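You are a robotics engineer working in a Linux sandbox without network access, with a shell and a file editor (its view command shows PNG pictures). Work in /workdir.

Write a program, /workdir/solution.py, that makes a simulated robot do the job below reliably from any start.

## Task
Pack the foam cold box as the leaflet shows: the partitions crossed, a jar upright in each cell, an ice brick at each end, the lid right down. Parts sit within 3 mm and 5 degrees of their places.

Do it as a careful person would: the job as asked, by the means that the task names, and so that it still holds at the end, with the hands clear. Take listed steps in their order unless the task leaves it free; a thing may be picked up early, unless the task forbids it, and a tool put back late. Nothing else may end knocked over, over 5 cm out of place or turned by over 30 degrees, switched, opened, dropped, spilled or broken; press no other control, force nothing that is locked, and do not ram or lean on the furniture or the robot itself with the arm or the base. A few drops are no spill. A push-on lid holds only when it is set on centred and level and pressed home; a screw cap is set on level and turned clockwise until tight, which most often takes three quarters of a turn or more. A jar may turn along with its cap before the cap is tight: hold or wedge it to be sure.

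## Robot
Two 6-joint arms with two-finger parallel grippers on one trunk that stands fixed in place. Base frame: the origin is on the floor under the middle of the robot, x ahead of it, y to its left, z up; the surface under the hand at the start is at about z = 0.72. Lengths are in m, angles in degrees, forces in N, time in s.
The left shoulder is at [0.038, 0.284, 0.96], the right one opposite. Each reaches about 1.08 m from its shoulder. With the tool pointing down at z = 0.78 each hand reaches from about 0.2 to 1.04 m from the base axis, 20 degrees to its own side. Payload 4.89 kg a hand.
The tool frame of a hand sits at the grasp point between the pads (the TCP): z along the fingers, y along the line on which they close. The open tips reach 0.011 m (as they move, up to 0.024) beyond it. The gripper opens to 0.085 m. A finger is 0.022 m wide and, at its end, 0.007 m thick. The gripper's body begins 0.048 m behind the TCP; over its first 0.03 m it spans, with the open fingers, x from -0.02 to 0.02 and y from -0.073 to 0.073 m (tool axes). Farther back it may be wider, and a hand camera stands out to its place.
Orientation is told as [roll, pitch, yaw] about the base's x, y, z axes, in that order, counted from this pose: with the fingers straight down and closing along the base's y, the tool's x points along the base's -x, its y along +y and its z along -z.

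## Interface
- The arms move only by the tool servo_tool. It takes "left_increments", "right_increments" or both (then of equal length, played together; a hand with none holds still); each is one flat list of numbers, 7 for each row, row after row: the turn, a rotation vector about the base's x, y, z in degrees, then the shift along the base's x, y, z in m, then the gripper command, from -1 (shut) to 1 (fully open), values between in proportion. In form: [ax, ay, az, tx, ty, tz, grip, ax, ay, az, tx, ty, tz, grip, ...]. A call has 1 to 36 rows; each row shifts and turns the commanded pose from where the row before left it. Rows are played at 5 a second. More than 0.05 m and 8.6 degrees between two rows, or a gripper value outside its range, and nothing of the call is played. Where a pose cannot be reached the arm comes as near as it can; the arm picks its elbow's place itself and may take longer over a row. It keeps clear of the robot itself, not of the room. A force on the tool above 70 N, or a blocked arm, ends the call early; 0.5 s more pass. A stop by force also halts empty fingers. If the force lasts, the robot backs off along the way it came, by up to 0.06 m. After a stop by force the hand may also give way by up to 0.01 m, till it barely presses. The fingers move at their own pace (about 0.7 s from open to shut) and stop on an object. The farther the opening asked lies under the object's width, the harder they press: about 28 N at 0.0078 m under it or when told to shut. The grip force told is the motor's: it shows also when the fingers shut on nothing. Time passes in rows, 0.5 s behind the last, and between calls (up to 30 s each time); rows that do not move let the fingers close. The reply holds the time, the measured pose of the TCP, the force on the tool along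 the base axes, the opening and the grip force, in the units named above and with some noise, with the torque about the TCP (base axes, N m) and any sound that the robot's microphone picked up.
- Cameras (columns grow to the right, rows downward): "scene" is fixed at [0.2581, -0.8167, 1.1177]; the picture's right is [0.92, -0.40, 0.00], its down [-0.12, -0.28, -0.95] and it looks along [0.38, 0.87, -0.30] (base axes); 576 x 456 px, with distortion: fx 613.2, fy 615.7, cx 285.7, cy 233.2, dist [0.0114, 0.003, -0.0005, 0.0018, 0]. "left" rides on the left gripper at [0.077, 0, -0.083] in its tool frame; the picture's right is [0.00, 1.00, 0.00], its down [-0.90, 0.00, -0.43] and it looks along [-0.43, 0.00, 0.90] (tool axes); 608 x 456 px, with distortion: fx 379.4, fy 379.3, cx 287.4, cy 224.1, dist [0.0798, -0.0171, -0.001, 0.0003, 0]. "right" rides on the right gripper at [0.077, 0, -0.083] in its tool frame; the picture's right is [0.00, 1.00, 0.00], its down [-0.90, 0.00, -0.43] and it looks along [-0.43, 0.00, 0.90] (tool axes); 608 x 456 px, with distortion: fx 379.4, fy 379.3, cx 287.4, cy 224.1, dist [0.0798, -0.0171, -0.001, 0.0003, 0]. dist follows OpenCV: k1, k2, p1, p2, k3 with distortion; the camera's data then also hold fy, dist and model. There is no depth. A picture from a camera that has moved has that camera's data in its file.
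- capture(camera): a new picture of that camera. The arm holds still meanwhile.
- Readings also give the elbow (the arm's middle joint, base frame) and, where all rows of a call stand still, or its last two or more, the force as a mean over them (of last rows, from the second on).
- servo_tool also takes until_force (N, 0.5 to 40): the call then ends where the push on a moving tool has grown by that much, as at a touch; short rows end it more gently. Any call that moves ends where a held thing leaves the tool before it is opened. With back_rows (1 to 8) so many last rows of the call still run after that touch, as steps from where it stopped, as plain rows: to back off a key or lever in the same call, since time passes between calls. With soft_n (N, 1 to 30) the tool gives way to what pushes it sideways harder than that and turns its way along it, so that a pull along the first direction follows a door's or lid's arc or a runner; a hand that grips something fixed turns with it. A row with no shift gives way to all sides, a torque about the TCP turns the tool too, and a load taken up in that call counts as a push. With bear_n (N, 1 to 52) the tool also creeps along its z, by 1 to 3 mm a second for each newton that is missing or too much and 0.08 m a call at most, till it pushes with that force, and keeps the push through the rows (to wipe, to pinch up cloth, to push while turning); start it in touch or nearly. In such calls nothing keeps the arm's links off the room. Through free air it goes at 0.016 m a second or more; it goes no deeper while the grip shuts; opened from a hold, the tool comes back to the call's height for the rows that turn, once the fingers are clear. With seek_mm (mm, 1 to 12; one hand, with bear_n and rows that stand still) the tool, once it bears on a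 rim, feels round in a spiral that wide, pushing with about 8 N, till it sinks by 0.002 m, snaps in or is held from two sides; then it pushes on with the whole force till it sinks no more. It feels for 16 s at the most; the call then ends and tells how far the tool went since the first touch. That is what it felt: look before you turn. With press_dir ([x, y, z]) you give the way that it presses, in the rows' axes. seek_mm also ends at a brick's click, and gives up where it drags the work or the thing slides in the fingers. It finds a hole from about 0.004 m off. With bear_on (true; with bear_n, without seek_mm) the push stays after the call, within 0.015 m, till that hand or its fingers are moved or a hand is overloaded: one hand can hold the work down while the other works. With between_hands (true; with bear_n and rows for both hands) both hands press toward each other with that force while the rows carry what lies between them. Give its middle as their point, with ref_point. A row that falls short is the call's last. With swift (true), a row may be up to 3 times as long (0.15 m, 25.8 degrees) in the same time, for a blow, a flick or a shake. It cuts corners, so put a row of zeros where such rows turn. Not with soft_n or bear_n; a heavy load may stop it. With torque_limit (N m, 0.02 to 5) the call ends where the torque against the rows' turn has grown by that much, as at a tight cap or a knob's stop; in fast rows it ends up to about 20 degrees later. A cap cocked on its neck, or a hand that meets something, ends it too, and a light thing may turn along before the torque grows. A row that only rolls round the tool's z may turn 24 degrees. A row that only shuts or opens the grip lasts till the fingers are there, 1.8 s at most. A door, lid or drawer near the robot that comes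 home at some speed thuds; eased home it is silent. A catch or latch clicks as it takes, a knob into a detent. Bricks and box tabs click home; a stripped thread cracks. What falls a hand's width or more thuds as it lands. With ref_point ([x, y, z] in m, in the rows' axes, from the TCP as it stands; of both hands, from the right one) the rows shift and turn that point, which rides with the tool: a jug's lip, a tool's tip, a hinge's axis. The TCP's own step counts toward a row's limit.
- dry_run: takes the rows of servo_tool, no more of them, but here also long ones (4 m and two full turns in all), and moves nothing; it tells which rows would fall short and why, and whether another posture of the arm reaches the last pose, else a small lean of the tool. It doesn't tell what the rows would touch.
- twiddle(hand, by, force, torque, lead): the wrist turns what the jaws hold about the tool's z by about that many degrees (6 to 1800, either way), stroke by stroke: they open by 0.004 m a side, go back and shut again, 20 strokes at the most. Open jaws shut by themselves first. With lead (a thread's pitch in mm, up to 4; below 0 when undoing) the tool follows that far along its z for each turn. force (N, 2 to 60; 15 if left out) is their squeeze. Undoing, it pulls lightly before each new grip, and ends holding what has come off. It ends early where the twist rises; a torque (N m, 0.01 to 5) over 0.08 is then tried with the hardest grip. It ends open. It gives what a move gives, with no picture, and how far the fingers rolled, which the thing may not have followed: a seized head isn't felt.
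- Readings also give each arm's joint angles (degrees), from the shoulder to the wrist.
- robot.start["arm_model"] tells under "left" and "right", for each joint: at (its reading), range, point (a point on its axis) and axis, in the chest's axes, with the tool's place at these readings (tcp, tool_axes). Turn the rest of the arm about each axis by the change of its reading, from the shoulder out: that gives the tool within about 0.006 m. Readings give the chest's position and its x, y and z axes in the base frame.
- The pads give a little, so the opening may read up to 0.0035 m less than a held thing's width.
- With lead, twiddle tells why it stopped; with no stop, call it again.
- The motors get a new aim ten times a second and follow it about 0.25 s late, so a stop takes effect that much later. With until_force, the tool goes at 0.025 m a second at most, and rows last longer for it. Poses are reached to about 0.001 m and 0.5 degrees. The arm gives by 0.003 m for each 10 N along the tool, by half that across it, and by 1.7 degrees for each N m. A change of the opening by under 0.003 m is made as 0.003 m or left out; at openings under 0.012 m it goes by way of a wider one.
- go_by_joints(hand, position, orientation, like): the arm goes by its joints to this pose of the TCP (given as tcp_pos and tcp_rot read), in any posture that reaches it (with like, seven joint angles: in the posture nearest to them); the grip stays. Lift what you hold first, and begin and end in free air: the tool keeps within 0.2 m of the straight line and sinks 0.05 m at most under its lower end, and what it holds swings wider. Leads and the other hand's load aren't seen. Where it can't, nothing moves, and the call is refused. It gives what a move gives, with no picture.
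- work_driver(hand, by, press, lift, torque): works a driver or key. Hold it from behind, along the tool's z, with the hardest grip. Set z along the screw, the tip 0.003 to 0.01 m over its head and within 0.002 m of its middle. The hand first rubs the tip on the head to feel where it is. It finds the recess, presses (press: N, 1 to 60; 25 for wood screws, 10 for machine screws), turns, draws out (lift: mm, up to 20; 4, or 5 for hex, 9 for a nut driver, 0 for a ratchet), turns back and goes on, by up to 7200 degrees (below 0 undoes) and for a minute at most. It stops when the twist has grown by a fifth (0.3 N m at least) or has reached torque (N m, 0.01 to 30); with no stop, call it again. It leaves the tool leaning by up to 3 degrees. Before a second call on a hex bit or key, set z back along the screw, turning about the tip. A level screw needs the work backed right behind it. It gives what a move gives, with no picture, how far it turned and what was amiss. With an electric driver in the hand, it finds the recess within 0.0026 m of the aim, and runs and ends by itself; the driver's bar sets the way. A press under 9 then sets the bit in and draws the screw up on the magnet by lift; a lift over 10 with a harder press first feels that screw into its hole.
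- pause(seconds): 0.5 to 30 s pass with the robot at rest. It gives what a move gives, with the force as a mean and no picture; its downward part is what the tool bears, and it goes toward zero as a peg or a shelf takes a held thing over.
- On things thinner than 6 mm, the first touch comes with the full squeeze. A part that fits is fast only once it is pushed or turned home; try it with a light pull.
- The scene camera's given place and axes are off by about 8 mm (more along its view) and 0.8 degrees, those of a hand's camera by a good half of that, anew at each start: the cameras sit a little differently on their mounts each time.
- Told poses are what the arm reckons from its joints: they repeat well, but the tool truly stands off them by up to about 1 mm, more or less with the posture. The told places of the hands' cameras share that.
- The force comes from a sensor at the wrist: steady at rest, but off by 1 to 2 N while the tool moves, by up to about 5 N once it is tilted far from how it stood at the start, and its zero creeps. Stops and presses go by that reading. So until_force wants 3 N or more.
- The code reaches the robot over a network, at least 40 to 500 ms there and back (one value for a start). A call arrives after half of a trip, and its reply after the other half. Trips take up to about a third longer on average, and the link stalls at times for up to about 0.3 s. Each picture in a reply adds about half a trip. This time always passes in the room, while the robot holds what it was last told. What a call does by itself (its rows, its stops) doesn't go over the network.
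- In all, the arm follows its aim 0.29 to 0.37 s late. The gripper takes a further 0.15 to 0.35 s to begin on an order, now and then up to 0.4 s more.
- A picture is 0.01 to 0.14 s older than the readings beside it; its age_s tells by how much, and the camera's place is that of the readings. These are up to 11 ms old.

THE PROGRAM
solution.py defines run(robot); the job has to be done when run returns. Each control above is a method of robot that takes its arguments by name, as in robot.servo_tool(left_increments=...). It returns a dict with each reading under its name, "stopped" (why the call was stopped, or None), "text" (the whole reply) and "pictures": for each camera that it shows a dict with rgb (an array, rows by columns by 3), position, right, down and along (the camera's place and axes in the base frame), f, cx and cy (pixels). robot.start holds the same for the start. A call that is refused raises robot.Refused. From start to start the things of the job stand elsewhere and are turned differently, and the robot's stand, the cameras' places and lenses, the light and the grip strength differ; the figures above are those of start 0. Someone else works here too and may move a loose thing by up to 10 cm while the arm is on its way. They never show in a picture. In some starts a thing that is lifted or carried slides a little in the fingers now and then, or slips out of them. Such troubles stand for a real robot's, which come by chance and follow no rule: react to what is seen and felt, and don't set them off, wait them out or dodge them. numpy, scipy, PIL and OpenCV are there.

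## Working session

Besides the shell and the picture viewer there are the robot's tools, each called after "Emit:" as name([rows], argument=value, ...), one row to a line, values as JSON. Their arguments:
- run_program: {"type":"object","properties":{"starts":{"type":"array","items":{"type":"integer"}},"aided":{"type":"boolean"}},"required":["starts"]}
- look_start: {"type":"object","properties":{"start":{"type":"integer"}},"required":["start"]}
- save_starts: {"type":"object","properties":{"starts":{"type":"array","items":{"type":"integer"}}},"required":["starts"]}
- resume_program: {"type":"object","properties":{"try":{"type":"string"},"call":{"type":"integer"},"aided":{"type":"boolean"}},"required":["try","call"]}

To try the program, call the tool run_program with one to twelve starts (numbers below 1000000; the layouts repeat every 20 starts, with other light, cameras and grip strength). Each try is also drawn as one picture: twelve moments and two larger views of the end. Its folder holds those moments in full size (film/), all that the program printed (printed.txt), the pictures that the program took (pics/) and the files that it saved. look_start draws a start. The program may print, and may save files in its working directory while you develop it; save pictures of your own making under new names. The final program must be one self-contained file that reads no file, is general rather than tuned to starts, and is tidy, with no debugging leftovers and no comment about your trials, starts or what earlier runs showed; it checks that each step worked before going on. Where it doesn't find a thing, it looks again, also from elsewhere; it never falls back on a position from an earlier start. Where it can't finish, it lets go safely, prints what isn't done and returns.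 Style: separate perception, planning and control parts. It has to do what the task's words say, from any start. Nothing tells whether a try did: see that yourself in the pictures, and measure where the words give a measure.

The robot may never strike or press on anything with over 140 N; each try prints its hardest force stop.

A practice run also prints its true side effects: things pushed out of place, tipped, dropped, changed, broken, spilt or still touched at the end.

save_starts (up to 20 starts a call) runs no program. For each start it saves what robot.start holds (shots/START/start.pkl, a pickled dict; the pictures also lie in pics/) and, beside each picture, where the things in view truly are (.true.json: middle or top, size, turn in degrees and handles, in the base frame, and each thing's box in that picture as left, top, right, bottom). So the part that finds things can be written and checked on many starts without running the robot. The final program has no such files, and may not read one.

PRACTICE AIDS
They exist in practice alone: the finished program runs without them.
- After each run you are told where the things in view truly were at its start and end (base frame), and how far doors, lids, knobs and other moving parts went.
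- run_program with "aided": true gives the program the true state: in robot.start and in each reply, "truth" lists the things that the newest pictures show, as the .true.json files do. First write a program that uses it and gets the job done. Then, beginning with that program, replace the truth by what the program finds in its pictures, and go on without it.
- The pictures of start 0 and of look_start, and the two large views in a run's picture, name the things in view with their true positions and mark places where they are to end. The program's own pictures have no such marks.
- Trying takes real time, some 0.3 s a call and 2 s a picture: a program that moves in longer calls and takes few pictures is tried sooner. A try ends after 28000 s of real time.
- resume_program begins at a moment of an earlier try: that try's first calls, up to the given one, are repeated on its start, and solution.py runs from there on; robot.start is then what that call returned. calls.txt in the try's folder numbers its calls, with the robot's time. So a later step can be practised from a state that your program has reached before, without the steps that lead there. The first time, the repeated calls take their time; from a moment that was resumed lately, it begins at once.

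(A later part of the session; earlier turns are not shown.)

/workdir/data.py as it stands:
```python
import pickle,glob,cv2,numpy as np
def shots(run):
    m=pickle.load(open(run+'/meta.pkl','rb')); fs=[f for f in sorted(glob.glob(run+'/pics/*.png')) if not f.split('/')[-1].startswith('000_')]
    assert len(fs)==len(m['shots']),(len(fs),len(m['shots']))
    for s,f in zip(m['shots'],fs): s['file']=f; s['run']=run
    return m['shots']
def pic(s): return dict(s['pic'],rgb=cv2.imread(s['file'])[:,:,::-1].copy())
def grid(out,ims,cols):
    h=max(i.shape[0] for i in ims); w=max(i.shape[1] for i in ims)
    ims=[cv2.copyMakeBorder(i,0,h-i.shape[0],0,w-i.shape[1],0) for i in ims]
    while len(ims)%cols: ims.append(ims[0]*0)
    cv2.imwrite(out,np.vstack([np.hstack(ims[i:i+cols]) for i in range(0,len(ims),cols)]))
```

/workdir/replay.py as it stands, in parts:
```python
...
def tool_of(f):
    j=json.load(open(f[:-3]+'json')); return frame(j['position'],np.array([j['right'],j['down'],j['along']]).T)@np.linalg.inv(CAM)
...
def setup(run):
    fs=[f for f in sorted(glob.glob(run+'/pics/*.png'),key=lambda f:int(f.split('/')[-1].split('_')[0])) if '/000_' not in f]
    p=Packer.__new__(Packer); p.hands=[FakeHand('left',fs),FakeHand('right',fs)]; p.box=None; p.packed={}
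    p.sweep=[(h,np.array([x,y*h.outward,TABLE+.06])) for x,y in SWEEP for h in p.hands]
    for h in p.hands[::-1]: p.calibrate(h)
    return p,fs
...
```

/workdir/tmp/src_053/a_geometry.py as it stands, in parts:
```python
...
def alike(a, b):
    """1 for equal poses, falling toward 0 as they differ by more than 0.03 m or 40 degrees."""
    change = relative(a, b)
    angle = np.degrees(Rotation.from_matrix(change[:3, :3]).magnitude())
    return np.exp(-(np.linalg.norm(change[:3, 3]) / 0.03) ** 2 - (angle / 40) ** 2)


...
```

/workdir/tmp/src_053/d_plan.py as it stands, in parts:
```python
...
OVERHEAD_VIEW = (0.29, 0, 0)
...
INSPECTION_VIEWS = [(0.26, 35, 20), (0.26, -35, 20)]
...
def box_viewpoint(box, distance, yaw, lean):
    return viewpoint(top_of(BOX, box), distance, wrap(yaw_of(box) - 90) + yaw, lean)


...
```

Emit:
run_program(starts=[231,232,233,234,235,236,237,238,239,245,246,249])

```text
start 231: the program ran to its end; ended at 516 s after 271 calls; force stops 0; side effects: none; picture: runs/053_start231/film.png
truly, at the start (base frame, m): foam cold box middle [0.735, -0.045, 0.755], turned -87.0 degrees; short partition middle [0.57, 0.312, 0.754], turned -94.0 degrees; long partition middle [0.622, 0.308, 0.754], turned -94.0 degrees; crab roe jar middle [0.648, -0.247, 0.76], turned -87.0 degrees; crab roe jar middle [0.652, -0.331, 0.76], turned -87.0 degrees; crab roe jar middle [0.566, -0.251, 0.76], turned -87.0 degrees; crab roe jar middle [0.57, -0.335, 0.76], turned -87.0 degrees; blue ice brick middle [0.758, -0.244, 0.759], turned -87.0 degrees; blue ice brick middle [0.761, -0.324, 0.759], turned -87.0 degrees; foam lid middle [0.783, 0.288, 0.759], turned 89.0 degrees; jar tray middle [0.675, -0.288, 0.727], turned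 -87.0 degrees; red tape gun middle [0.703, -0.486, 0.749], turned 2.0 degrees; new waybill label middle [0.645, -0.615, 0.795], turned -90.0 degrees; partition rack middle [0.69, 0.302, 0.732], turned -94.0 degrees; label feeder middle [0.671, -0.615, 0.757], turned -90.0 degrees
truly, at the end (base frame, m): foam cold box middle [0.735, -0.045, 0.755], turned -87.0 degrees; foam lid middle [0.735, -0.045, 0.812], turned 93.0 degrees; new waybill label middle [0.645, -0.615, 0.795], turned -90.0 degrees; red tape gun middle [0.703, -0.486, 0.749], turned 2.0 degrees; label feeder middle [0.671, -0.615, 0.757], turned -90.0 degrees; jar tray middle [0.675, -0.288, 0.727], turned -87.0 degrees; partition rack middle [0.689, 0.302, 0.732], turned -94.0 degrees
Done: the box is packed and the lid is right down.

start 232: the program ran to its end; ended at 513 s after 261 calls; force stops 0; side effects: none; picture: runs/053_start232/film.png
truly, at the start (base frame, m): foam cold box middle [0.691, -0.043, 0.755], turned -90.0 degrees; short partition middle [0.615, 0.297, 0.754], turned -88.0 degrees; long partition middle [0.667, 0.299, 0.754], turned -88.0 degrees; crab roe jar middle [0.693, -0.245, 0.76], turned -96.0 degrees; crab roe jar middle [0.685, -0.329, 0.76], turned -96.0 degrees; crab roe jar middle [0.612, -0.237, 0.76], turned -96.0 degrees; crab roe jar middle [0.603, -0.32, 0.76], turned -96.0 degrees; blue ice brick middle [0.803, -0.258, 0.759], turned -96.0 degrees; blue ice brick middle [0.794, -0.338, 0.759], turned -96.0 degrees; foam lid middle [0.793, 0.305, 0.759], turned -88.0 degrees; new waybill label middle [0.645, -0.615, 0.795], turned -90.0 degrees; red tape gun middle [0.704, -0.486, 0.749], turned 2.0 degrees; label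 feeder middle [0.671, -0.615, 0.757], turned -90.0 degrees; partition rack middle [0.735, 0.302, 0.732], turned -88.0 degrees; jar tray middle [0.714, -0.289, 0.727], turned -96.0 degrees
truly, at the end (base frame, m): foam cold box middle [0.692, -0.044, 0.755], turned -90.0 degrees; foam lid middle [0.693, -0.044, 0.812], turned -90.0 degrees; new waybill label middle [0.645, -0.615, 0.795], turned -90.0 degrees; red tape gun middle [0.704, -0.486, 0.749], turned 2.0 degrees; label feeder middle [0.671, -0.615, 0.757], turned -90.0 degrees; jar tray middle [0.714, -0.289, 0.727], turned -96.0 degrees; partition rack middle [0.735, 0.302, 0.732], turned -88.0 degrees
Done: the box is packed and the lid is right down.

start 233: the program ran to its end; ended at 506 s after 265 calls; force stops 0; side effects: none; picture: runs/053_start233/film.png
truly, at the start (base frame, m): foam cold box middle [0.706, 0.009, 0.755], turned -83.0 degrees; short partition middle [0.649, 0.348, 0.754], turned -88.0 degrees; long partition middle [0.701, 0.35, 0.754], turned -88.0 degrees; crab roe jar middle [0.739, -0.209, 0.76], turned -84.0 degrees; crab roe jar middle [0.748, -0.293, 0.76], turned -84.0 degrees; crab roe jar middle [0.658, -0.217, 0.76], turned -84.0 degrees; crab roe jar middle [0.666, -0.301, 0.76], turned -84.0 degrees; blue ice brick middle [0.849, -0.2, 0.759], turned -84.0 degrees; blue ice brick middle [0.857, -0.28, 0.759], turned -84.0 degrees; foam lid middle [0.827, 0.355, 0.759], turned -88.0 degrees; partition rack middle [0.769, 0.353, 0.732], turned -88.0 degrees; jar tray middle [0.768, -0.248, 0.727], turned -84.0 degrees
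truly, at the end (base frame, m): foam cold box middle [0.707, 0.009, 0.755], turned -83.0 degrees; foam lid middle [0.708, 0.008, 0.812], turned -83.0 degrees; new waybill label middle [0.695, -0.565, 0.795], turned -90.0 degrees; label feeder middle [0.721, -0.565, 0.757], turned -90.0 degrees; red tape gun middle [0.753, -0.436, 0.749], turned 2.0 degrees
Done: the box is packed and the lid is right down.

start 234: the program ran to its end; ended at 594 s after 272 calls; force stops 0; side effects: none; picture: runs/053_start234/film.png
truly, at the start (base frame, m): foam cold box middle [0.662, -0.053, 0.755], turned -90.0 degrees; short partition middle [0.563, 0.3, 0.754], turned -95.0 degrees; long partition middle [0.615, 0.295, 0.754], turned -95.0 degrees; crab roe jar middle [0.682, -0.249, 0.76], turned -93.0 degrees; crab roe jar middle [0.677, -0.333, 0.76], turned -93.0 degrees; crab roe jar middle [0.6, -0.244, 0.76], turned -93.0 degrees; crab roe jar middle [0.595, -0.328, 0.76], turned -93.0 degrees; blue ice brick middle [0.792, -0.257, 0.759], turned -93.0 degrees; blue ice brick middle [0.787, -0.337, 0.759], turned -93.0 degrees; foam lid middle [0.74, 0.283, 0.759], turned -95.0 degrees; partition rack middle [0.683, 0.289, 0.732], turned -95.0 degrees; red tape gun middle [0.703, -0.486, 0.749], turned 2.0 degrees; jar tray middle [0.705, -0.292, 0.727], turned -93.0 degrees; new waybill label middle [0.645, -0.615, 0.795], turned -90.0 degrees; label feeder middle [0.671, -0.615, 0.757], turned -90.0 degrees; cold box leaflet middle [1.028, -0.067, 0.853], turned -89.0 degrees
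truly, at the end (base frame, m): foam cold box middle [0.662, -0.053, 0.755], turned -90.0 degrees; foam lid middle [0.662, -0.053, 0.812], turned -90.0 degrees; new waybill label middle [0.645, -0.615, 0.795], turned -90.0 degrees; red tape gun middle [0.703, -0.486, 0.749], turned 2.0 degrees; label feeder middle [0.671, -0.615, 0.757], turned -90.0 degrees; partition rack middle [0.682, 0.289, 0.732], turned -95.0 degrees; jar tray middle [0.705, -0.292, 0.727], turned -93.0 degrees
Done: the box is packed and the lid is right down.

start 235: the program ran to its end; ended at 526 s after 286 calls; force stops 0; side effects: none; picture: runs/053_start235/film.png
truly, at the start (base frame, m): foam cold box middle [0.709, -0.042, 0.755], turned -86.0 degrees; short partition middle [0.572, 0.285, 0.754], turned -92.0 degrees; long partition middle [0.624, 0.284, 0.754], turned -92.0 degrees; crab roe jar middle [0.69, -0.254, 0.76], turned -90.0 degrees; crab roe jar middle [0.69, -0.338, 0.76], turned -90.0 degrees; crab roe jar middle [0.608, -0.254, 0.76], turned -90.0 degrees; crab roe jar middle [0.608, -0.338, 0.76], turned -90.0 degrees; blue ice brick middle [0.8, -0.256, 0.759], turned -90.0 degrees; blue ice brick middle [0.8, -0.336, 0.759], turned -90.0 degrees; foam lid middle [0.75, 0.28, 0.759], turned -92.0 degrees; jar tray middle [0.715, -0.296, 0.727], turned -90.0 degrees; red tape gun middle [0.704, -0.486, 0.749], turned 2.0 degrees; new waybill label middle [0.645, -0.615, 0.795], turned -90.0 degrees; partition rack middle [0.692, 0.282, 0.732], turned -92.0 degrees; label feeder middle [0.671, -0.615, 0.757], turned -90.0 degrees
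truly, at the end (base frame, m): foam cold box middle [0.708, -0.042, 0.755], turned -85.0 degrees; foam lid middle [0.709, -0.043, 0.812], turned -85.0 degrees; new waybill label middle [0.645, -0.615, 0.795], turned -90.0 degrees; red tape gun middle [0.704, -0.486, 0.749], turned 2.0 degrees; label feeder middle [0.671, -0.615, 0.757], turned -90.0 degrees; partition rack middle [0.692, 0.282, 0.732], turned -92.0 degrees; jar tray middle [0.715, -0.296, 0.727], turned -90.0 degrees
Done: the box is packed and the lid is right down.

start 236: the program ran to its end; ended at 674 s after 315 calls; force stops 0; side effects: none; picture: runs/053_start236/film.png
truly, at the start (base frame, m): foam cold box middle [0.718, -0.042, 0.755], turned -90.0 degrees; short partition middle [0.567, 0.307, 0.754], turned -98.0 degrees; long partition middle [0.619, 0.3, 0.754], turned -98.0 degrees; crab roe jar middle [0.665, -0.26, 0.76], turned -93.0 degrees; crab roe jar middle [0.66, -0.344, 0.76], turned -93.0 degrees; crab roe jar middle [0.583, -0.256, 0.76], turned -93.0 degrees; crab roe jar middle [0.578, -0.34, 0.76], turned -93.0 degrees; blue ice brick middle [0.774, -0.268, 0.759], turned -93.0 degrees; blue ice brick middle [0.77, -0.348, 0.759], turned -93.0 degrees; foam lid middle [0.741, 0.315, 0.759], turned -89.0 degrees; new waybill label middle [0.645, -0.615, 0.795], turned -90.0 degrees; red tape gun middle [0.704, -0.486, 0.749], turned 2.0 degrees; jar tray middle [0.687, -0.304, 0.727], turned -93.0 degrees; label feeder middle [0.671, -0.615, 0.757], turned -90.0 degrees; partition rack middle [0.686, 0.29, 0.732], turned -98.0 degrees
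truly, at the end (base frame, m): foam cold box middle [0.719, -0.04, 0.755], turned -90.0 degrees; foam lid middle [0.719, -0.04, 0.812], turned -90.0 degrees; new waybill label middle [0.645, -0.615, 0.795], turned -90.0 degrees; red tape gun middle [0.704, -0.486, 0.749], turned 2.0 degrees; label feeder middle [0.671, -0.615, 0.757], turned -90.0 degrees; jar tray middle [0.687, -0.304, 0.727], turned -93.0 degrees; partition rack middle [0.686, 0.29, 0.732], turned -98.0 degrees
Setback: the jar slipped out of the fingers.
Done: the box is packed and the lid is right down.

start 237: the program ran to its end; ended at 533 s after 269 calls; force stops 0; side effects: none; picture: runs/053_start237/film.png
truly, at the start (base frame, m): foam cold box middle [0.7, -0.04, 0.755], turned -90.0 degrees; short partition middle [0.584, 0.302, 0.754], turned -97.0 degrees; long partition middle [0.636, 0.296, 0.754], turned -97.0 degrees; crab roe jar middle [0.658, -0.246, 0.76], turned -96.0 degrees; crab roe jar middle [0.649, -0.329, 0.76], turned -96.0 degrees; crab roe jar middle [0.577, -0.237, 0.76], turned -96.0 degrees; crab roe jar middle [0.568, -0.321, 0.76], turned -96.0 degrees; blue ice brick middle [0.767, -0.26, 0.759], turned -96.0 degrees; blue ice brick middle [0.759, -0.339, 0.759], turned -96.0 degrees; foam lid middle [0.796, 0.313, 0.759], turned -10.0 degrees; partition rack middle [0.703, 0.287, 0.732], turned -97.0 degrees; jar tray middle [0.679, -0.29, 0.727], turned -96.0 degrees; red tape gun middle [0.704, -0.486, 0.749], turned 2.0 degrees; new waybill label middle [0.645, -0.615, 0.795], turned -90.0 degrees; label feeder middle [0.671, -0.615, 0.757], turned -90.0 degrees
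truly, at the end (base frame, m): foam cold box middle [0.7, -0.04, 0.755], turned -90.0 degrees; foam lid middle [0.701, -0.04, 0.812], turned -90.0 degrees; new waybill label middle [0.645, -0.615, 0.795], turned -90.0 degrees; red tape gun middle [0.704, -0.486, 0.749], turned 2.0 degrees; label feeder middle [0.671, -0.615, 0.757], turned -90.0 degrees; jar tray middle [0.679, -0.29, 0.727], turned -96.0 degrees; partition rack middle [0.703, 0.287, 0.732], turned -97.0 degrees
Done: the box is packed and the lid is right down.

start 238: the program ran to its end; ended at 664 s after 354 calls; force stops 0; side effects: none; picture: runs/053_start238/film.png
truly, at the start (base frame, m): foam cold box middle [0.738, 0.055, 0.755], turned -109.0 degrees; short partition middle [0.615, 0.394, 0.754], turned -92.0 degrees; long partition middle [0.667, 0.392, 0.754], turned -92.0 degrees; crab roe jar middle [0.709, -0.163, 0.76], turned -93.0 degrees; crab roe jar middle [0.705, -0.247, 0.76], turned -93.0 degrees; crab roe jar middle [0.627, -0.159, 0.76], turned -93.0 degrees; crab roe jar middle [0.623, -0.243, 0.76], turned -93.0 degrees; blue ice brick middle [0.819, -0.171, 0.759], turned -93.0 degrees; blue ice brick middle [0.815, -0.251, 0.759], turned -93.0 degrees; foam lid middle [0.793, 0.387, 0.759], turned -92.0 degrees; jar tray middle [0.732, -0.206, 0.727], turned -93.0 degrees; new waybill label middle [0.695, -0.515, 0.795], turned -90.0 degrees; red tape gun middle [0.754, -0.386, 0.749], turned 2.0 degrees; label feeder middle [0.721, -0.515, 0.757], turned -90.0 degrees
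truly, at the end (base frame, m): foam cold box middle [0.739, 0.055, 0.755], turned -109.0 degrees; foam lid middle [0.739, 0.054, 0.812], turned -109.0 degrees; new waybill label middle [0.695, -0.515, 0.795], turned -90.0 degrees; label feeder middle [0.721, -0.515, 0.757], turned -90.0 degrees; partition rack middle [0.736, 0.389, 0.732], turned -92.0 degrees; red tape gun middle [0.754, -0.386, 0.749], turned 2.0 degrees
Setback: the jar slipped out of the fingers.
Setback: the jar slipped out of the fingers.
Setback: the ice brick slipped out of the fingers.
Done: the box is packed and the lid is right down.

start 239: the program ran to its end; ended at 491 s after 274 calls; force stops 0; side effects: none; picture: runs/053_start239/film.png
truly, at the start (base frame, m): foam cold box middle [0.686, -0.044, 0.755], turned -111.0 degrees; short partition middle [0.582, 0.309, 0.754], turned -99.0 degrees; long partition middle [0.633, 0.302, 0.754], turned -99.0 degrees; crab roe jar middle [0.674, -0.26, 0.76], turned -93.0 degrees; crab roe jar middle [0.67, -0.344, 0.76], turned -93.0 degrees; crab roe jar middle [0.592, -0.256, 0.76], turned -93.0 degrees; crab roe jar middle [0.588, -0.34, 0.76], turned -93.0 degrees; blue ice brick middle [0.784, -0.268, 0.759], turned -93.0 degrees; blue ice brick middle [0.78, -0.348, 0.759], turned -93.0 degrees; foam lid middle [0.757, 0.283, 0.759], turned -99.0 degrees; new waybill label middle [0.645, -0.615, 0.795], turned -90.0 degrees; red tape gun middle [0.704, -0.486, 0.749], turned 2.0 degrees; label feeder middle [0.671, -0.615, 0.757], turned -90.0 degrees; jar tray middle [0.697, -0.304, 0.727], turned -93.0 degrees; partition rack middle [0.7, 0.291, 0.732], turned -99.0 degrees
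truly, at the end (base frame, m): foam cold box middle [0.686, -0.043, 0.755], turned -111.0 degrees; foam lid middle [0.687, -0.044, 0.812], turned -111.0 degrees; new waybill label middle [0.645, -0.615, 0.795], turned -90.0 degrees; red tape gun middle [0.704, -0.486, 0.749], turned 2.0 degrees; label feeder middle [0.671, -0.615, 0.757], turned -90.0 degrees; jar tray middle [0.697, -0.304, 0.727], turned -93.0 degrees; partition rack middle [0.699, 0.292, 0.732], turned -99.0 degrees
Done: the box is packed and the lid is right down.

start 245: the program ran to its end; ended at 614 s after 304 calls; force stops 0; side effects: none; picture: runs/053_start245/film.png
truly, at the start (base frame, m): foam cold box middle [0.74, 0.01, 0.755], turned -122.0 degrees; short partition middle [0.639, 0.331, 0.754], turned -87.0 degrees; long partition middle [0.691, 0.334, 0.754], turned -87.0 degrees; crab roe jar middle [0.697, -0.214, 0.76], turned -87.0 degrees; crab roe jar middle [0.701, -0.298, 0.76], turned -87.0 degrees; crab roe jar middle [0.616, -0.218, 0.76], turned -87.0 degrees; crab roe jar middle [0.62, -0.302, 0.76], turned -87.0 degrees; blue ice brick middle [0.807, -0.211, 0.759], turned -87.0 degrees; blue ice brick middle [0.811, -0.291, 0.759], turned -87.0 degrees; foam lid middle [0.8, 0.375, 0.759], turned -95.0 degrees; new waybill label middle [0.695, -0.565, 0.795], turned -90.0 degrees; red tape gun middle [0.754, -0.436, 0.749], turned 2.0 degrees; jar tray middle [0.724, -0.255, 0.727], turned -87.0 degrees; label feeder middle [0.721, -0.565, 0.757], turned -90.0 degrees; partition rack middle [0.759, 0.337, 0.732], turned -87.0 degrees
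truly, at the end (base frame, m): foam cold box middle [0.741, 0.01, 0.755], turned -122.0 degrees; foam lid middle [0.742, 0.01, 0.812], turned -122.0 degrees; new waybill label middle [0.695, -0.565, 0.795], turned -90.0 degrees; label feeder middle [0.721, -0.565, 0.757], turned -90.0 degrees; red tape gun middle [0.754, -0.436, 0.749], turned 2.0 degrees
Setback: the long partition slipped out of the fingers.
Done: the box is packed and the lid is right down.

start 246: the program ran to its end; ended at 496 s after 268 calls; force stops 0; side effects: none; picture: runs/053_start246/film.png
truly, at the start (base frame, m): foam cold box middle [0.7, 0.101, 0.755], turned -90.0 degrees; short partition middle [0.552, 0.43, 0.754], turned -88.0 degrees; long partition middle [0.604, 0.431, 0.754], turned -88.0 degrees; crab roe jar middle [0.696, -0.115, 0.76], turned -89.0 degrees; crab roe jar middle [0.698, -0.199, 0.76], turned -89.0 degrees; crab roe jar middle [0.614, -0.117, 0.76], turned -89.0 degrees; crab roe jar middle [0.616, -0.201, 0.76], turned -89.0 degrees; blue ice brick middle [0.806, -0.114, 0.759], turned -89.0 degrees; blue ice brick middle [0.808, -0.194, 0.759], turned -89.0 degrees; foam lid middle [0.73, 0.435, 0.759], turned -88.0 degrees; red tape gun middle [0.703, -0.336, 0.749], turned 2.0 degrees; new waybill label middle [0.645, -0.465, 0.795], turned -90.0 degrees; label feeder middle [0.671, -0.465, 0.757], turned -90.0 degrees; jar tray middle [0.722, -0.156, 0.727], turned -89.0 degrees; partition rack middle [0.672, 0.434, 0.732], turned -88.0 degrees; orange t-shirt middle [1.045, -0.386, 0.748], its own corners (two of the hem, then the upper outer ends) [[0.982, -0.368, 0.722], [1.01, -0.456, 0.722], [1.041, -0.483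, 0.721], [1.001, -0.304, 0.721]], the middle of its top edge [1.145, -0.407, 0.722], 21% lying open
truly, at the end (base frame, m): foam cold box middle [0.701, 0.101, 0.755], turned -90.0 degrees; foam lid middle [0.701, 0.102, 0.812], turned -90.0 degrees; new waybill label middle [0.645, -0.465, 0.795], turned -90.0 degrees; label feeder middle [0.671, -0.465, 0.757], turned -90.0 degrees; partition rack middle [0.672, 0.434, 0.732], turned -88.0 degrees; red tape gun middle [0.703, -0.336, 0.749], turned 2.0 degrees
Done: the box is packed and the lid is right down.

start 249: the program ran to its end; ended at 611 s after 307 calls; force stops 0; side effects: none; picture: runs/053_start249/film.png
truly, at the start (base frame, m): foam cold box middle [0.78, 0.05, 0.755], turned -79.0 degrees; short partition middle [0.655, 0.409, 0.754], turned -92.0 degrees; long partition middle [0.707, 0.408, 0.754], turned -92.0 degrees; crab roe jar middle [0.716, -0.16, 0.76], turned -89.0 degrees; crab roe jar middle [0.717, -0.244, 0.76], turned -89.0 degrees; crab roe jar middle [0.634, -0.161, 0.76], turned -89.0 degrees; crab roe jar middle [0.635, -0.245, 0.76], turned -89.0 degrees; blue ice brick middle [0.826, -0.161, 0.759], turned -89.0 degrees; blue ice brick middle [0.827, -0.241, 0.759], turned -89.0 degrees; foam lid middle [0.872, 0.418, 0.759], turned -25.0 degrees; new waybill label middle [0.695, -0.515, 0.795], turned -90.0 degrees; red tape gun middle [0.753, -0.386, 0.749], turned 2.0 degrees; label feeder middle [0.721, -0.515, 0.757], turned -90.0 degrees; jar tray middle [0.742, -0.202, 0.727], turned -89.0 degrees; partition rack middle [0.775, 0.406, 0.732], turned -92.0 degrees
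truly, at the end (base frame, m): foam cold box middle [0.781, 0.049, 0.755], turned -79.0 degrees; foam lid middle [0.781, 0.049, 0.812], turned -79.0 degrees; new waybill label middle [0.695, -0.515, 0.795], turned -90.0 degrees; label feeder middle [0.721, -0.515, 0.757], turned -90.0 degrees; red tape gun middle [0.753, -0.386, 0.749], turned 2.0 degrees
Setback: the jar slipped out of the fingers.
Done: the box is packed and the lid is right down.
```

```bash
cd /workdir && cat t47.py; OMP_NUM_THREADS=1 python3 t47.py 053
```

```text
from replay import *
from multiprocessing import Pool
def job(run):
    p,fs=setup(run); rows=[]
    for i,views in triplets(p,fs):
        p.inspect(views)
        for k,place in enumerate(CONTENTS):
            g=place.shape in PARTITIONS
            if g and any(o.shape is JAR for o in p.packed): continue
            fits=[(box,fit_packed(place.shape,v,box@place.pose,0 if g else .012)) for v,box in views]
            poses=[relative(b,f.pose) for b,f in fits if f]
            if poses:
                d=sorted(misplacement(place.shape,a,b)*1000 for a,b in itertools.combinations(poses,2))
                rows.append((run[5:],i,k,place.shape.name,len(views),[round(float(f.support),2) for _,f in fits if f],[round(float(x),1) for x in d],place in p.packed and round(misplacement(place.shape,p.packed[place],place.pose)*1000,1)))
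    return rows,' '.join('%s%.1f'%(pl.shape.name[0],misplacement(pl.shape,p.packed[pl],pl.pose)*1000) for pl in CONTENTS if pl in p.packed)
runs=sorted(glob.glob('runs/%s*'%sys.argv[1])); res=Pool(2).map(job,runs)
rows=sum((r for r,_ in res),[])
for run,(_,s) in zip(runs,res): print(run[5:],s)
for n in {r[3] for r in rows}:
    rs=[r for r in rows if r[3]==n]
    print(n,len(rs),'nfits',Counter(len(r[5]) for r in rs),'closest pair pct',np.percentile([r[6][0] for r in rs if r[6]],[50,90,100]),'widest',np.percentile([r[6][-1] for r in rs if r[6]],[50,90,100]),'2nd support',np.percentile([sorted(r[5])[-2] for r in rs if r[6]],[0,10,50]))
for r in rows:
    if len(r[5])<3 or r[6][0]>2 or r[7] is False: print(r)
053_start231 s0.3 l0.7 j0.5 j1.1 j0.3 j0.2 i1.1 i0.7
053_start232 s0.2 l1.3 j0.7 j0.6 j1.7 j1.0 i0.9 i1.6
053_start233 s0.4 l0.4 j0.6 j1.2 j0.5 j0.4 i1.6 i0.7
053_start234 s0.3 l0.6 j0.4 j1.0 j1.1 j1.3 i0.9 i1.0
053_start235 s0.6 l1.0 j0.6 j1.1 j0.8 j0.4 i0.9 i1.6
053_start236 s0.2 l0.9 j0.6 j0.4 j1.1 j0.8 i1.5 i0.9
053_start237 s0.4 l0.9 j0.7 j0.5 j0.9 j0.3 i1.3 i0.4
053_start238 s0.7 l0.9 j1.0 j0.5 j0.1 j1.1 i2.0 i1.6
053_start239 s0.5 l0.8 j0.4 j0.8 j0.2 j0.4 i0.9 i1.8
053_start245 s0.6 l0.8 j0.7 j1.1 j0.8 j0.1 i0.9 i1.1
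053_start246 s0.6 l1.2 j0.2 j0.5 j1.3 j1.1 i0.2 i0.3
053_start249 s0.5 l0.6 j1.1 j0.7 j0.1 j0.3 i0.5 i1.0
long partition 12 nfits Counter({3: 12}) closest pair pct [0.5  0.69 1.1 ] widest [1.15 1.39 1.6 ] 2nd support [0.78  0.791 0.87 ]
short partition 25 nfits Counter({3: 25}) closest pair pct [0.6 0.9 1.1] widest [1.7  2.22 2.4 ] 2nd support [0.73 0.77 0.9 ]
jar 229 nfits Counter({3: 229}) closest pair pct [0.4  1.02 1.6 ] widest [0.9 2.4 3.1] 2nd support [0.68 0.81 0.91]
ice brick 38 nfits Counter({3: 38}) closest pair pct [0.65 1.   1.9 ] widest [1.55 2.13 3.2 ] 2nd support [0.83  0.874 0.94 ]
```

```bash
cd /workdir && cat > t61.py <<'E'
import glob,sys,cv2,numpy as np,json
from replay import *
tiles=[]
for run in sorted(glob.glob('runs/%s*'%sys.argv[1])):
    p,fs=setup(run); last=None
    for i in range(10,len(fs)-2):
        t=[tool_of(f) for f in fs[i:i+3]]
        if all(alike(a,box_viewpoint(p.box,*s))>.9 for a,s in zip(t,[OVERHEAD_VIEW,*INSPECTION_VIEWS])): last=fs[i]
    im=cv2.imread(last)[20:330,70:510].copy(); cv2.putText(im,run[14:],(4,20),0,.7,(0,255,255),2); tiles.append(im)
while len(tiles)%4: tiles.append(tiles[0]*0)
cv2.imwrite('tmp/v.png',np.vstack([np.hstack(tiles[i:i+4]) for i in range(0,len(tiles),4)]))
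E
OMP_NUM_THREADS=1 python3 t61.py 053
```

```text
(no output)
```

View /workdir/tmp/v.png

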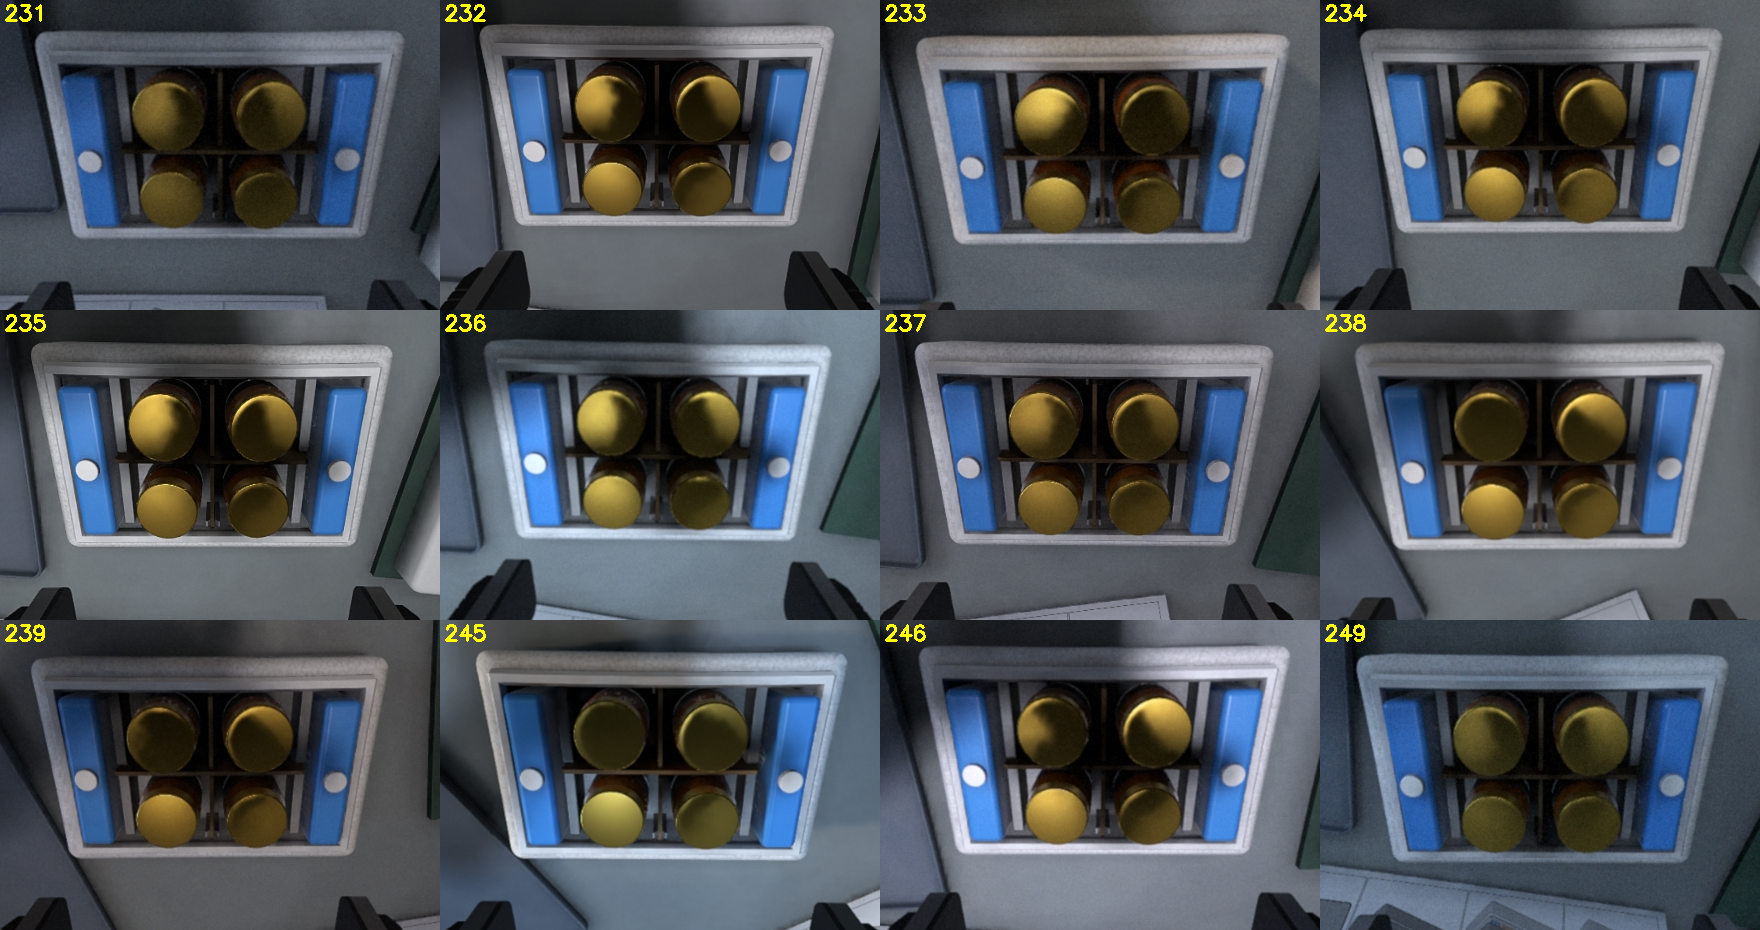

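View /workdir/runs/053_start238/film.png

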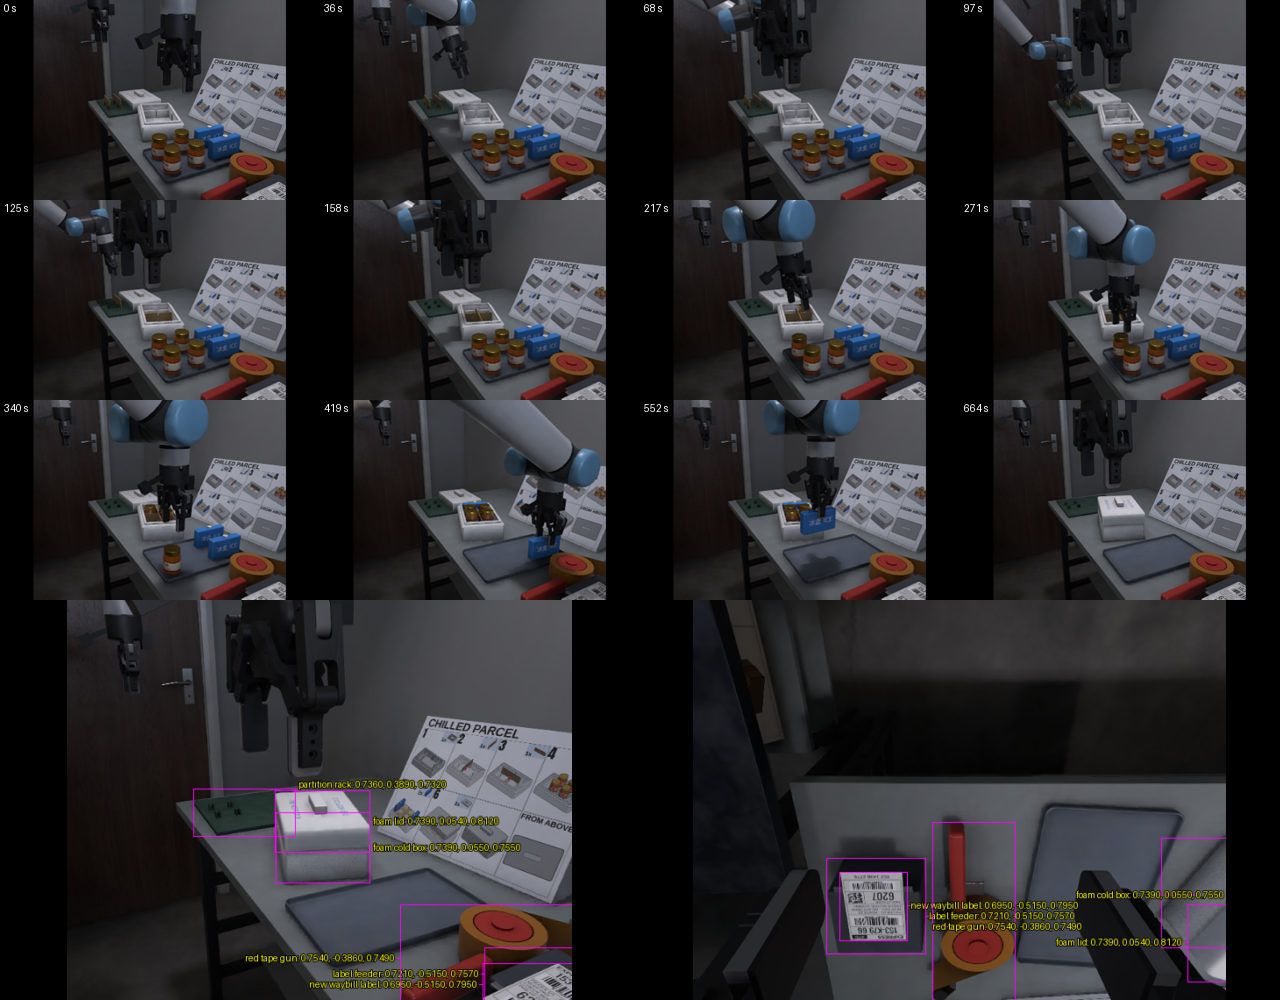

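Emit:
run_program(starts=[5220,14221,83222,120223,377224,508227,731228,964230])

```text
start 5220: the program ran to its end; ended at 494 s after 269 calls; force stops 0; side effects: none; picture: runs/054_start5220/film.png
truly, at the start (base frame, m): foam cold box middle [0.659, -0.045, 0.755], turned -90.0 degrees; short partition middle [0.528, 0.3, 0.754], turned -93.0 degrees; long partition middle [0.58, 0.297, 0.754], turned -93.0 degrees; crab roe jar middle [0.607, -0.248, 0.76], turned -85.0 degrees; crab roe jar middle [0.614, -0.331, 0.76], turned -85.0 degrees; crab roe jar middle [0.525, -0.254, 0.76], turned -85.0 degrees; crab roe jar middle [0.532, -0.338, 0.76], turned -85.0 degrees; blue ice brick middle [0.717, -0.241, 0.759], turned -85.0 degrees; blue ice brick middle [0.723, -0.32, 0.759], turned -85.0 degrees; foam lid middle [0.706, 0.29, 0.759], turned -93.0 degrees; partition rack middle [0.648, 0.293, 0.732], turned -93.0 degrees; red tape gun middle [0.653, -0.486, 0.749], turned 2.0 degrees; new waybill label middle [0.595, -0.615, 0.795], turned -90.0 degrees; jar tray middle [0.635, -0.287, 0.727], turned -85.0 degrees; label feeder middle [0.621, -0.615, 0.757], turned -90.0 degrees
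truly, at the end (base frame, m): foam cold box middle [0.66, -0.045, 0.755], turned -90.0 degrees; foam lid middle [0.659, -0.046, 0.812], turned -90.0 degrees; new waybill label middle [0.595, -0.615, 0.795], turned -90.0 degrees; red tape gun middle [0.653, -0.486, 0.749], turned 2.0 degrees; label feeder middle [0.621, -0.615, 0.757], turned -90.0 degrees; jar tray middle [0.635, -0.287, 0.727], turned -85.0 degrees; partition rack middle [0.648, 0.293, 0.732], turned -93.0 degrees
Done: the box is packed and the lid is right down.

start 14221: the program ran to its end; ended at 520 s after 266 calls; force stops 0; side effects: none; picture: runs/054_start14221/film.png
truly, at the start (base frame, m): foam cold box middle [0.7, -0.04, 0.755], turned -90.0 degrees; short partition middle [0.586, 0.291, 0.754], turned -89.0 degrees; long partition middle [0.638, 0.292, 0.754], turned -89.0 degrees; crab roe jar middle [0.659, -0.249, 0.76], turned -96.0 degrees; crab roe jar middle [0.65, -0.332, 0.76], turned -96.0 degrees; crab roe jar middle [0.578, -0.24, 0.76], turned -96.0 degrees; crab roe jar middle [0.569, -0.323, 0.76], turned -96.0 degrees; blue ice brick middle [0.769, -0.263, 0.759], turned -96.0 degrees; blue ice brick middle [0.76, -0.342, 0.759], turned -96.0 degrees; foam lid middle [0.764, 0.295, 0.759], turned -89.0 degrees; new waybill label middle [0.645, -0.615, 0.795], turned -90.0 degrees; red tape gun middle [0.703, -0.486, 0.749], turned 2.0 degrees; label feeder middle [0.671, -0.615, 0.757], turned -90.0 degrees; jar tray middle [0.68, -0.293, 0.727], turned -96.0 degrees; partition rack middle [0.706, 0.294, 0.732], turned -89.0 degrees
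truly, at the end (base frame, m): foam cold box middle [0.701, -0.039, 0.755], turned -90.0 degrees; foam lid middle [0.701, -0.04, 0.812], turned -90.0 degrees; new waybill label middle [0.645, -0.615, 0.795], turned -90.0 degrees; red tape gun middle [0.703, -0.486, 0.749], turned 2.0 degrees; label feeder middle [0.671, -0.615, 0.757], turned -90.0 degrees; jar tray middle [0.68, -0.293, 0.727], turned -96.0 degrees; partition rack middle [0.705, 0.294, 0.732], turned -89.0 degrees
Done: the box is packed and the lid is right down.

start 83222: the program ran to its end; ended at 626 s after 337 calls; force stops 0; side effects: none; picture: runs/054_start83222/film.png
truly, at the start (base frame, m): foam cold box middle [0.742, -0.091, 0.755], turned -91.0 degrees; short partition middle [0.629, 0.255, 0.754], turned -91.0 degrees; long partition middle [0.681, 0.253, 0.754], turned -91.0 degrees; crab roe jar middle [0.725, -0.301, 0.76], turned -84.0 degrees; crab roe jar middle [0.733, -0.385, 0.76], turned -84.0 degrees; crab roe jar middle [0.643, -0.309, 0.76], turned -84.0 degrees; crab roe jar middle [0.652, -0.393, 0.76], turned -84.0 degrees; blue ice brick middle [0.834, -0.292, 0.759], turned -84.0 degrees; blue ice brick middle [0.842, -0.371, 0.759], turned -84.0 degrees; foam lid middle [0.807, 0.251, 0.759], turned -91.0 degrees; partition rack middle [0.749, 0.252, 0.732], turned -91.0 degrees; new waybill label middle [0.695, -0.665, 0.795], turned -90.0 degrees; red tape gun middle [0.754, -0.536, 0.749], turned 2.0 degrees; jar tray middle [0.754, -0.34, 0.727], turned -84.0 degrees; label feeder middle [0.721, -0.665, 0.757], turned -90.0 degrees
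truly, at the end (base frame, m): foam cold box middle [0.739, -0.093, 0.755], turned -90.0 degrees; foam lid middle [0.739, -0.094, 0.812], turned -90.0 degrees; new waybill label middle [0.695, -0.665, 0.795], turned -90.0 degrees
Setback: the jar slipped out of the fingers.
Done: the box is packed and the lid is right down.

start 120223: the program ran to its end; ended at 620 s after 287 calls; force stops 0; side effects: none; picture: runs/054_start120223/film.png
truly, at the start (base frame, m): foam cold box middle [0.75, 0.06, 0.755], turned -90.0 degrees; short partition middle [0.627, 0.384, 0.754], turned -91.0 degrees; long partition middle [0.679, 0.383, 0.754], turned -91.0 degrees; crab roe jar middle [0.702, -0.145, 0.76], turned -94.0 degrees; crab roe jar middle [0.696, -0.228, 0.76], turned -94.0 degrees; crab roe jar middle [0.62, -0.139, 0.76], turned -94.0 degrees; crab roe jar middle [0.614, -0.223, 0.76], turned -94.0 degrees; blue ice brick middle [0.811, -0.154, 0.759], turned -94.0 degrees; blue ice brick middle [0.806, -0.234, 0.759], turned -94.0 degrees; foam lid middle [0.841, 0.386, 0.759], turned 164.0 degrees; partition rack middle [0.747, 0.382, 0.732], turned -91.0 degrees; red tape gun middle [0.753, -0.386, 0.749], turned 2.0 degrees; jar tray middle [0.724, -0.188, 0.727], turned -94.0 degrees; new waybill label middle [0.695, -0.515, 0.795], turned -90.0 degrees; label feeder middle [0.721, -0.515, 0.757], turned -90.0 degrees
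truly, at the end (base frame, m): foam cold box middle [0.75, 0.059, 0.755], turned -90.0 degrees; foam lid middle [0.75, 0.059, 0.812], turned 90.0 degrees; new waybill label middle [0.695, -0.515, 0.795], turned -90.0 degrees; label feeder middle [0.721, -0.515, 0.757], turned -90.0 degrees; partition rack middle [0.747, 0.382, 0.732], turned -91.0 degrees; red tape gun middle [0.753, -0.386, 0.749], turned 2.0 degrees
Done: the box is packed and the lid is right down.

start 377224: the program ran to its end; ended at 488 s after 278 calls; force stops 0; side effects: none; picture: runs/054_start377224/film.png
truly, at the start (base frame, m): foam cold box middle [0.757, 0.059, 0.755], turned -83.0 degrees; short partition middle [0.607, 0.386, 0.754], turned -90.0 degrees; long partition middle [0.659, 0.387, 0.754], turned -90.0 degrees; crab roe jar middle [0.712, -0.159, 0.76], turned -83.0 degrees; crab roe jar middle [0.722, -0.243, 0.76], turned -83.0 degrees; crab roe jar middle [0.631, -0.169, 0.76], turned -83.0 degrees; crab roe jar middle [0.64, -0.252, 0.76], turned -83.0 degrees; blue ice brick middle [0.822, -0.149, 0.759], turned -83.0 degrees; blue ice brick middle [0.831, -0.228, 0.759], turned -83.0 degrees; foam lid middle [0.821, 0.423, 0.759], turned -37.0 degrees; jar tray middle [0.742, -0.198, 0.727], turned -83.0 degrees; partition rack middle [0.727, 0.387, 0.732], turned -90.0 degrees; new waybill label middle [0.695, -0.515, 0.795], turned -90.0 degrees; red tape gun middle [0.753, -0.386, 0.749], turned 2.0 degrees
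truly, at the end (base frame, m): foam cold box middle [0.758, 0.059, 0.755], turned -83.0 degrees; foam lid middle [0.759, 0.059, 0.812], turned -83.0 degrees; new waybill label middle [0.695, -0.515, 0.795], turned -90.0 degrees; label feeder middle [0.721, -0.515, 0.757], turned -90.0 degrees; partition rack middle [0.726, 0.387, 0.732], turned -90.0 degrees; red tape gun middle [0.753, -0.386, 0.749], turned 2.0 degrees
Done: the box is packed and the lid is right down.

start 508227: the program ran to its end; ended at 505 s after 263 calls; force stops 0; side effects: none; picture: runs/054_start508227/film.png
truly, at the start (base frame, m): foam cold box middle [0.72, 0.003, 0.755], turned -81.0 degrees; short partition middle [0.622, 0.342, 0.754], turned -92.0 degrees; long partition middle [0.674, 0.34, 0.754], turned -92.0 degrees; crab roe jar middle [0.732, -0.215, 0.76], turned -90.0 degrees; crab roe jar middle [0.731, -0.299, 0.76], turned -90.0 degrees; crab roe jar middle [0.65, -0.215, 0.76], turned -90.0 degrees; crab roe jar middle [0.649, -0.299, 0.76], turned -90.0 degrees; blue ice brick middle [0.842, -0.218, 0.759], turned -90.0 degrees; blue ice brick middle [0.841, -0.298, 0.759], turned -90.0 degrees; foam lid middle [0.8, 0.336, 0.759], turned -92.0 degrees; new waybill label middle [0.695, -0.565, 0.795], turned -90.0 degrees; partition rack middle [0.742, 0.338, 0.732], turned -92.0 degrees; label feeder middle [0.721, -0.565, 0.757], turned -90.0 degrees; red tape gun middle [0.754, -0.436, 0.749], turned 2.0 degrees; jar tray middle [0.756, -0.257, 0.727], turned -90.0 degrees
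truly, at the end (base frame, m): foam cold box middle [0.72, 0.002, 0.755], turned -81.0 degrees; foam lid middle [0.72, 0.002, 0.812], turned -81.0 degrees; new waybill label middle [0.695, -0.565, 0.795], turned -90.0 degrees; label feeder middle [0.721, -0.565, 0.757], turned -90.0 degrees; partition rack middle [0.742, 0.338, 0.732], turned -92.0 degrees; red tape gun middle [0.754, -0.436, 0.749], turned 2.0 degrees
Done: the box is packed and the lid is right down.

start 731228: the program ran to its end; ended at 574 s after 272 calls; force stops 0; side effects: none; picture: runs/054_start731228/film.png
truly, at the start (base frame, m): foam cold box middle [0.724, -0.045, 0.755], turned -89.0 degrees; short partition middle [0.604, 0.292, 0.754], turned -91.0 degrees; long partition middle [0.656, 0.292, 0.754], turned -91.0 degrees; crab roe jar middle [0.662, -0.249, 0.76], turned -94.0 degrees; crab roe jar middle [0.657, -0.332, 0.76], turned -94.0 degrees; crab roe jar middle [0.581, -0.243, 0.76], turned -94.0 degrees; crab roe jar middle [0.575, -0.327, 0.76], turned -94.0 degrees; blue ice brick middle [0.772, -0.258, 0.759], turned -94.0 degrees; blue ice brick middle [0.767, -0.338, 0.759], turned -94.0 degrees; foam lid middle [0.824, 0.328, 0.758], turned 86.0 degrees; new waybill label middle [0.645, -0.615, 0.795], turned -90.0 degrees; red tape gun middle [0.704, -0.486, 0.749], turned 2.0 degrees; label feeder middle [0.671, -0.615, 0.757], turned -90.0 degrees; jar tray middle [0.684, -0.292, 0.727], turned -94.0 degrees; partition rack middle [0.724, 0.291, 0.732], turned -91.0 degrees
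truly, at the end (base frame, m): foam cold box middle [0.724, -0.045, 0.755], turned -89.0 degrees; foam lid middle [0.723, -0.044, 0.812], turned 91.0 degrees; new waybill label middle [0.645, -0.615, 0.795], turned -90.0 degrees; red tape gun middle [0.704, -0.486, 0.749], turned 2.0 degrees; label feeder middle [0.671, -0.615, 0.757], turned -90.0 degrees; jar tray middle [0.684, -0.292, 0.727], turned -94.0 degrees; partition rack middle [0.724, 0.291, 0.732], turned -91.0 degrees
Done: the box is packed and the lid is right down.

start 964230: the program ran to its end; ended at 568 s after 264 calls; force stops 0; side effects: none; picture: runs/054_start964230/film.png
truly, at the start (base frame, m): foam cold box middle [0.682, -0.05, 0.755], turned -99.0 degrees; short partition middle [0.579, 0.307, 0.754], turned -90.0 degrees; long partition middle [0.631, 0.307, 0.754], turned -90.0 degrees; crab roe jar middle [0.678, -0.256, 0.76], turned -88.0 degrees; crab roe jar middle [0.681, -0.34, 0.76], turned -88.0 degrees; crab roe jar middle [0.597, -0.259, 0.76], turned -88.0 degrees; crab roe jar middle [0.599, -0.343, 0.76], turned -88.0 degrees; blue ice brick middle [0.788, -0.255, 0.759], turned -88.0 degrees; blue ice brick middle [0.791, -0.335, 0.759], turned -88.0 degrees; foam lid middle [0.757, 0.308, 0.759], turned -90.0 degrees; new waybill label middle [0.645, -0.615, 0.795], turned -90.0 degrees; red tape gun middle [0.704, -0.486, 0.749], turned 2.0 degrees; label feeder middle [0.671, -0.615, 0.757], turned -90.0 degrees; jar tray middle [0.705, -0.297, 0.727], turned -88.0 degrees; partition rack middle [0.699, 0.308, 0.732], turned -90.0 degrees
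truly, at the end (base frame, m): foam cold box middle [0.682, -0.051, 0.755], turned -99.0 degrees; foam lid middle [0.683, -0.051, 0.812], turned -99.0 degrees; new waybill label middle [0.645, -0.615, 0.795], turned -90.0 degrees; red tape gun middle [0.704, -0.486, 0.749], turned 2.0 degrees; label feeder middle [0.671, -0.615, 0.757], turned -90.0 degrees; partition rack middle [0.699, 0.308, 0.732], turned -90.0 degrees; jar tray middle [0.705, -0.297, 0.727], turned -88.0 degrees
Done: the box is packed and the lid is right down.
```

```bash
cd /workdir && OMP_NUM_THREADS=1 python3 t47.py 054 | cut -c1-150; OMP_NUM_THREADS=1 python3 t61.py 054; cmp solution.py tmp/solution_053.py && cmp solution.py runs/054_start5220/solution.py && echo same
```

```text
054_start120223 s0.5 l0.9 j0.3 j0.6 j1.4 j0.4 i0.4 i1.5
054_start14221 s0.7 l1.0 j0.7 j0.1 j0.9 j0.8 i1.3 i1.1
054_start377224 s0.4 l1.2 j1.2 j0.7 j0.3 j1.7 i0.6 i1.8
054_start508227 s0.1 l0.9 j0.5 j0.9 j1.2 j0.4 i0.7 i1.1
054_start5220 s0.3 l0.9 j0.8 j1.5 j0.8 j1.3 i0.7 i2.1
054_start731228 s0.2 l0.8 j0.4 j1.3 j0.7 j0.6 i1.6 i0.6
054_start83222 s0.5 l1.1 j0.1 j0.7 j0.3 j1.6 i1.4 i0.5
054_start964230 s0.6 l0.8 j0.7 j1.2 j0.6 j0.3 i1.0 i1.2
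long partition 10 nfits Counter({3: 10}) closest pair pct [0.6  0.81 0.9 ] widest [1.1 1.5 3.3] 2nd support [0.6   0.744 0.88 ]
jar 144 nfits Counter({3: 144}) closest pair pct [0.3 0.8 1.3] widest [0.7 2.1 2.6] 2nd support [0.74 0.83 0.93]
short partition 18 nfits Counter({3: 18}) closest pair pct [0.65 1.1  1.4 ] widest [1.6  2.13 2.2 ] 2nd support [0.74 0.75 0.77]
ice brick 24 nfits Counter({3: 24}) closest pair pct [0.6 0.9 1. ] widest [1.2 1.8 2.4] 2nd support [0.82  0.853 0.9  ]
same
```

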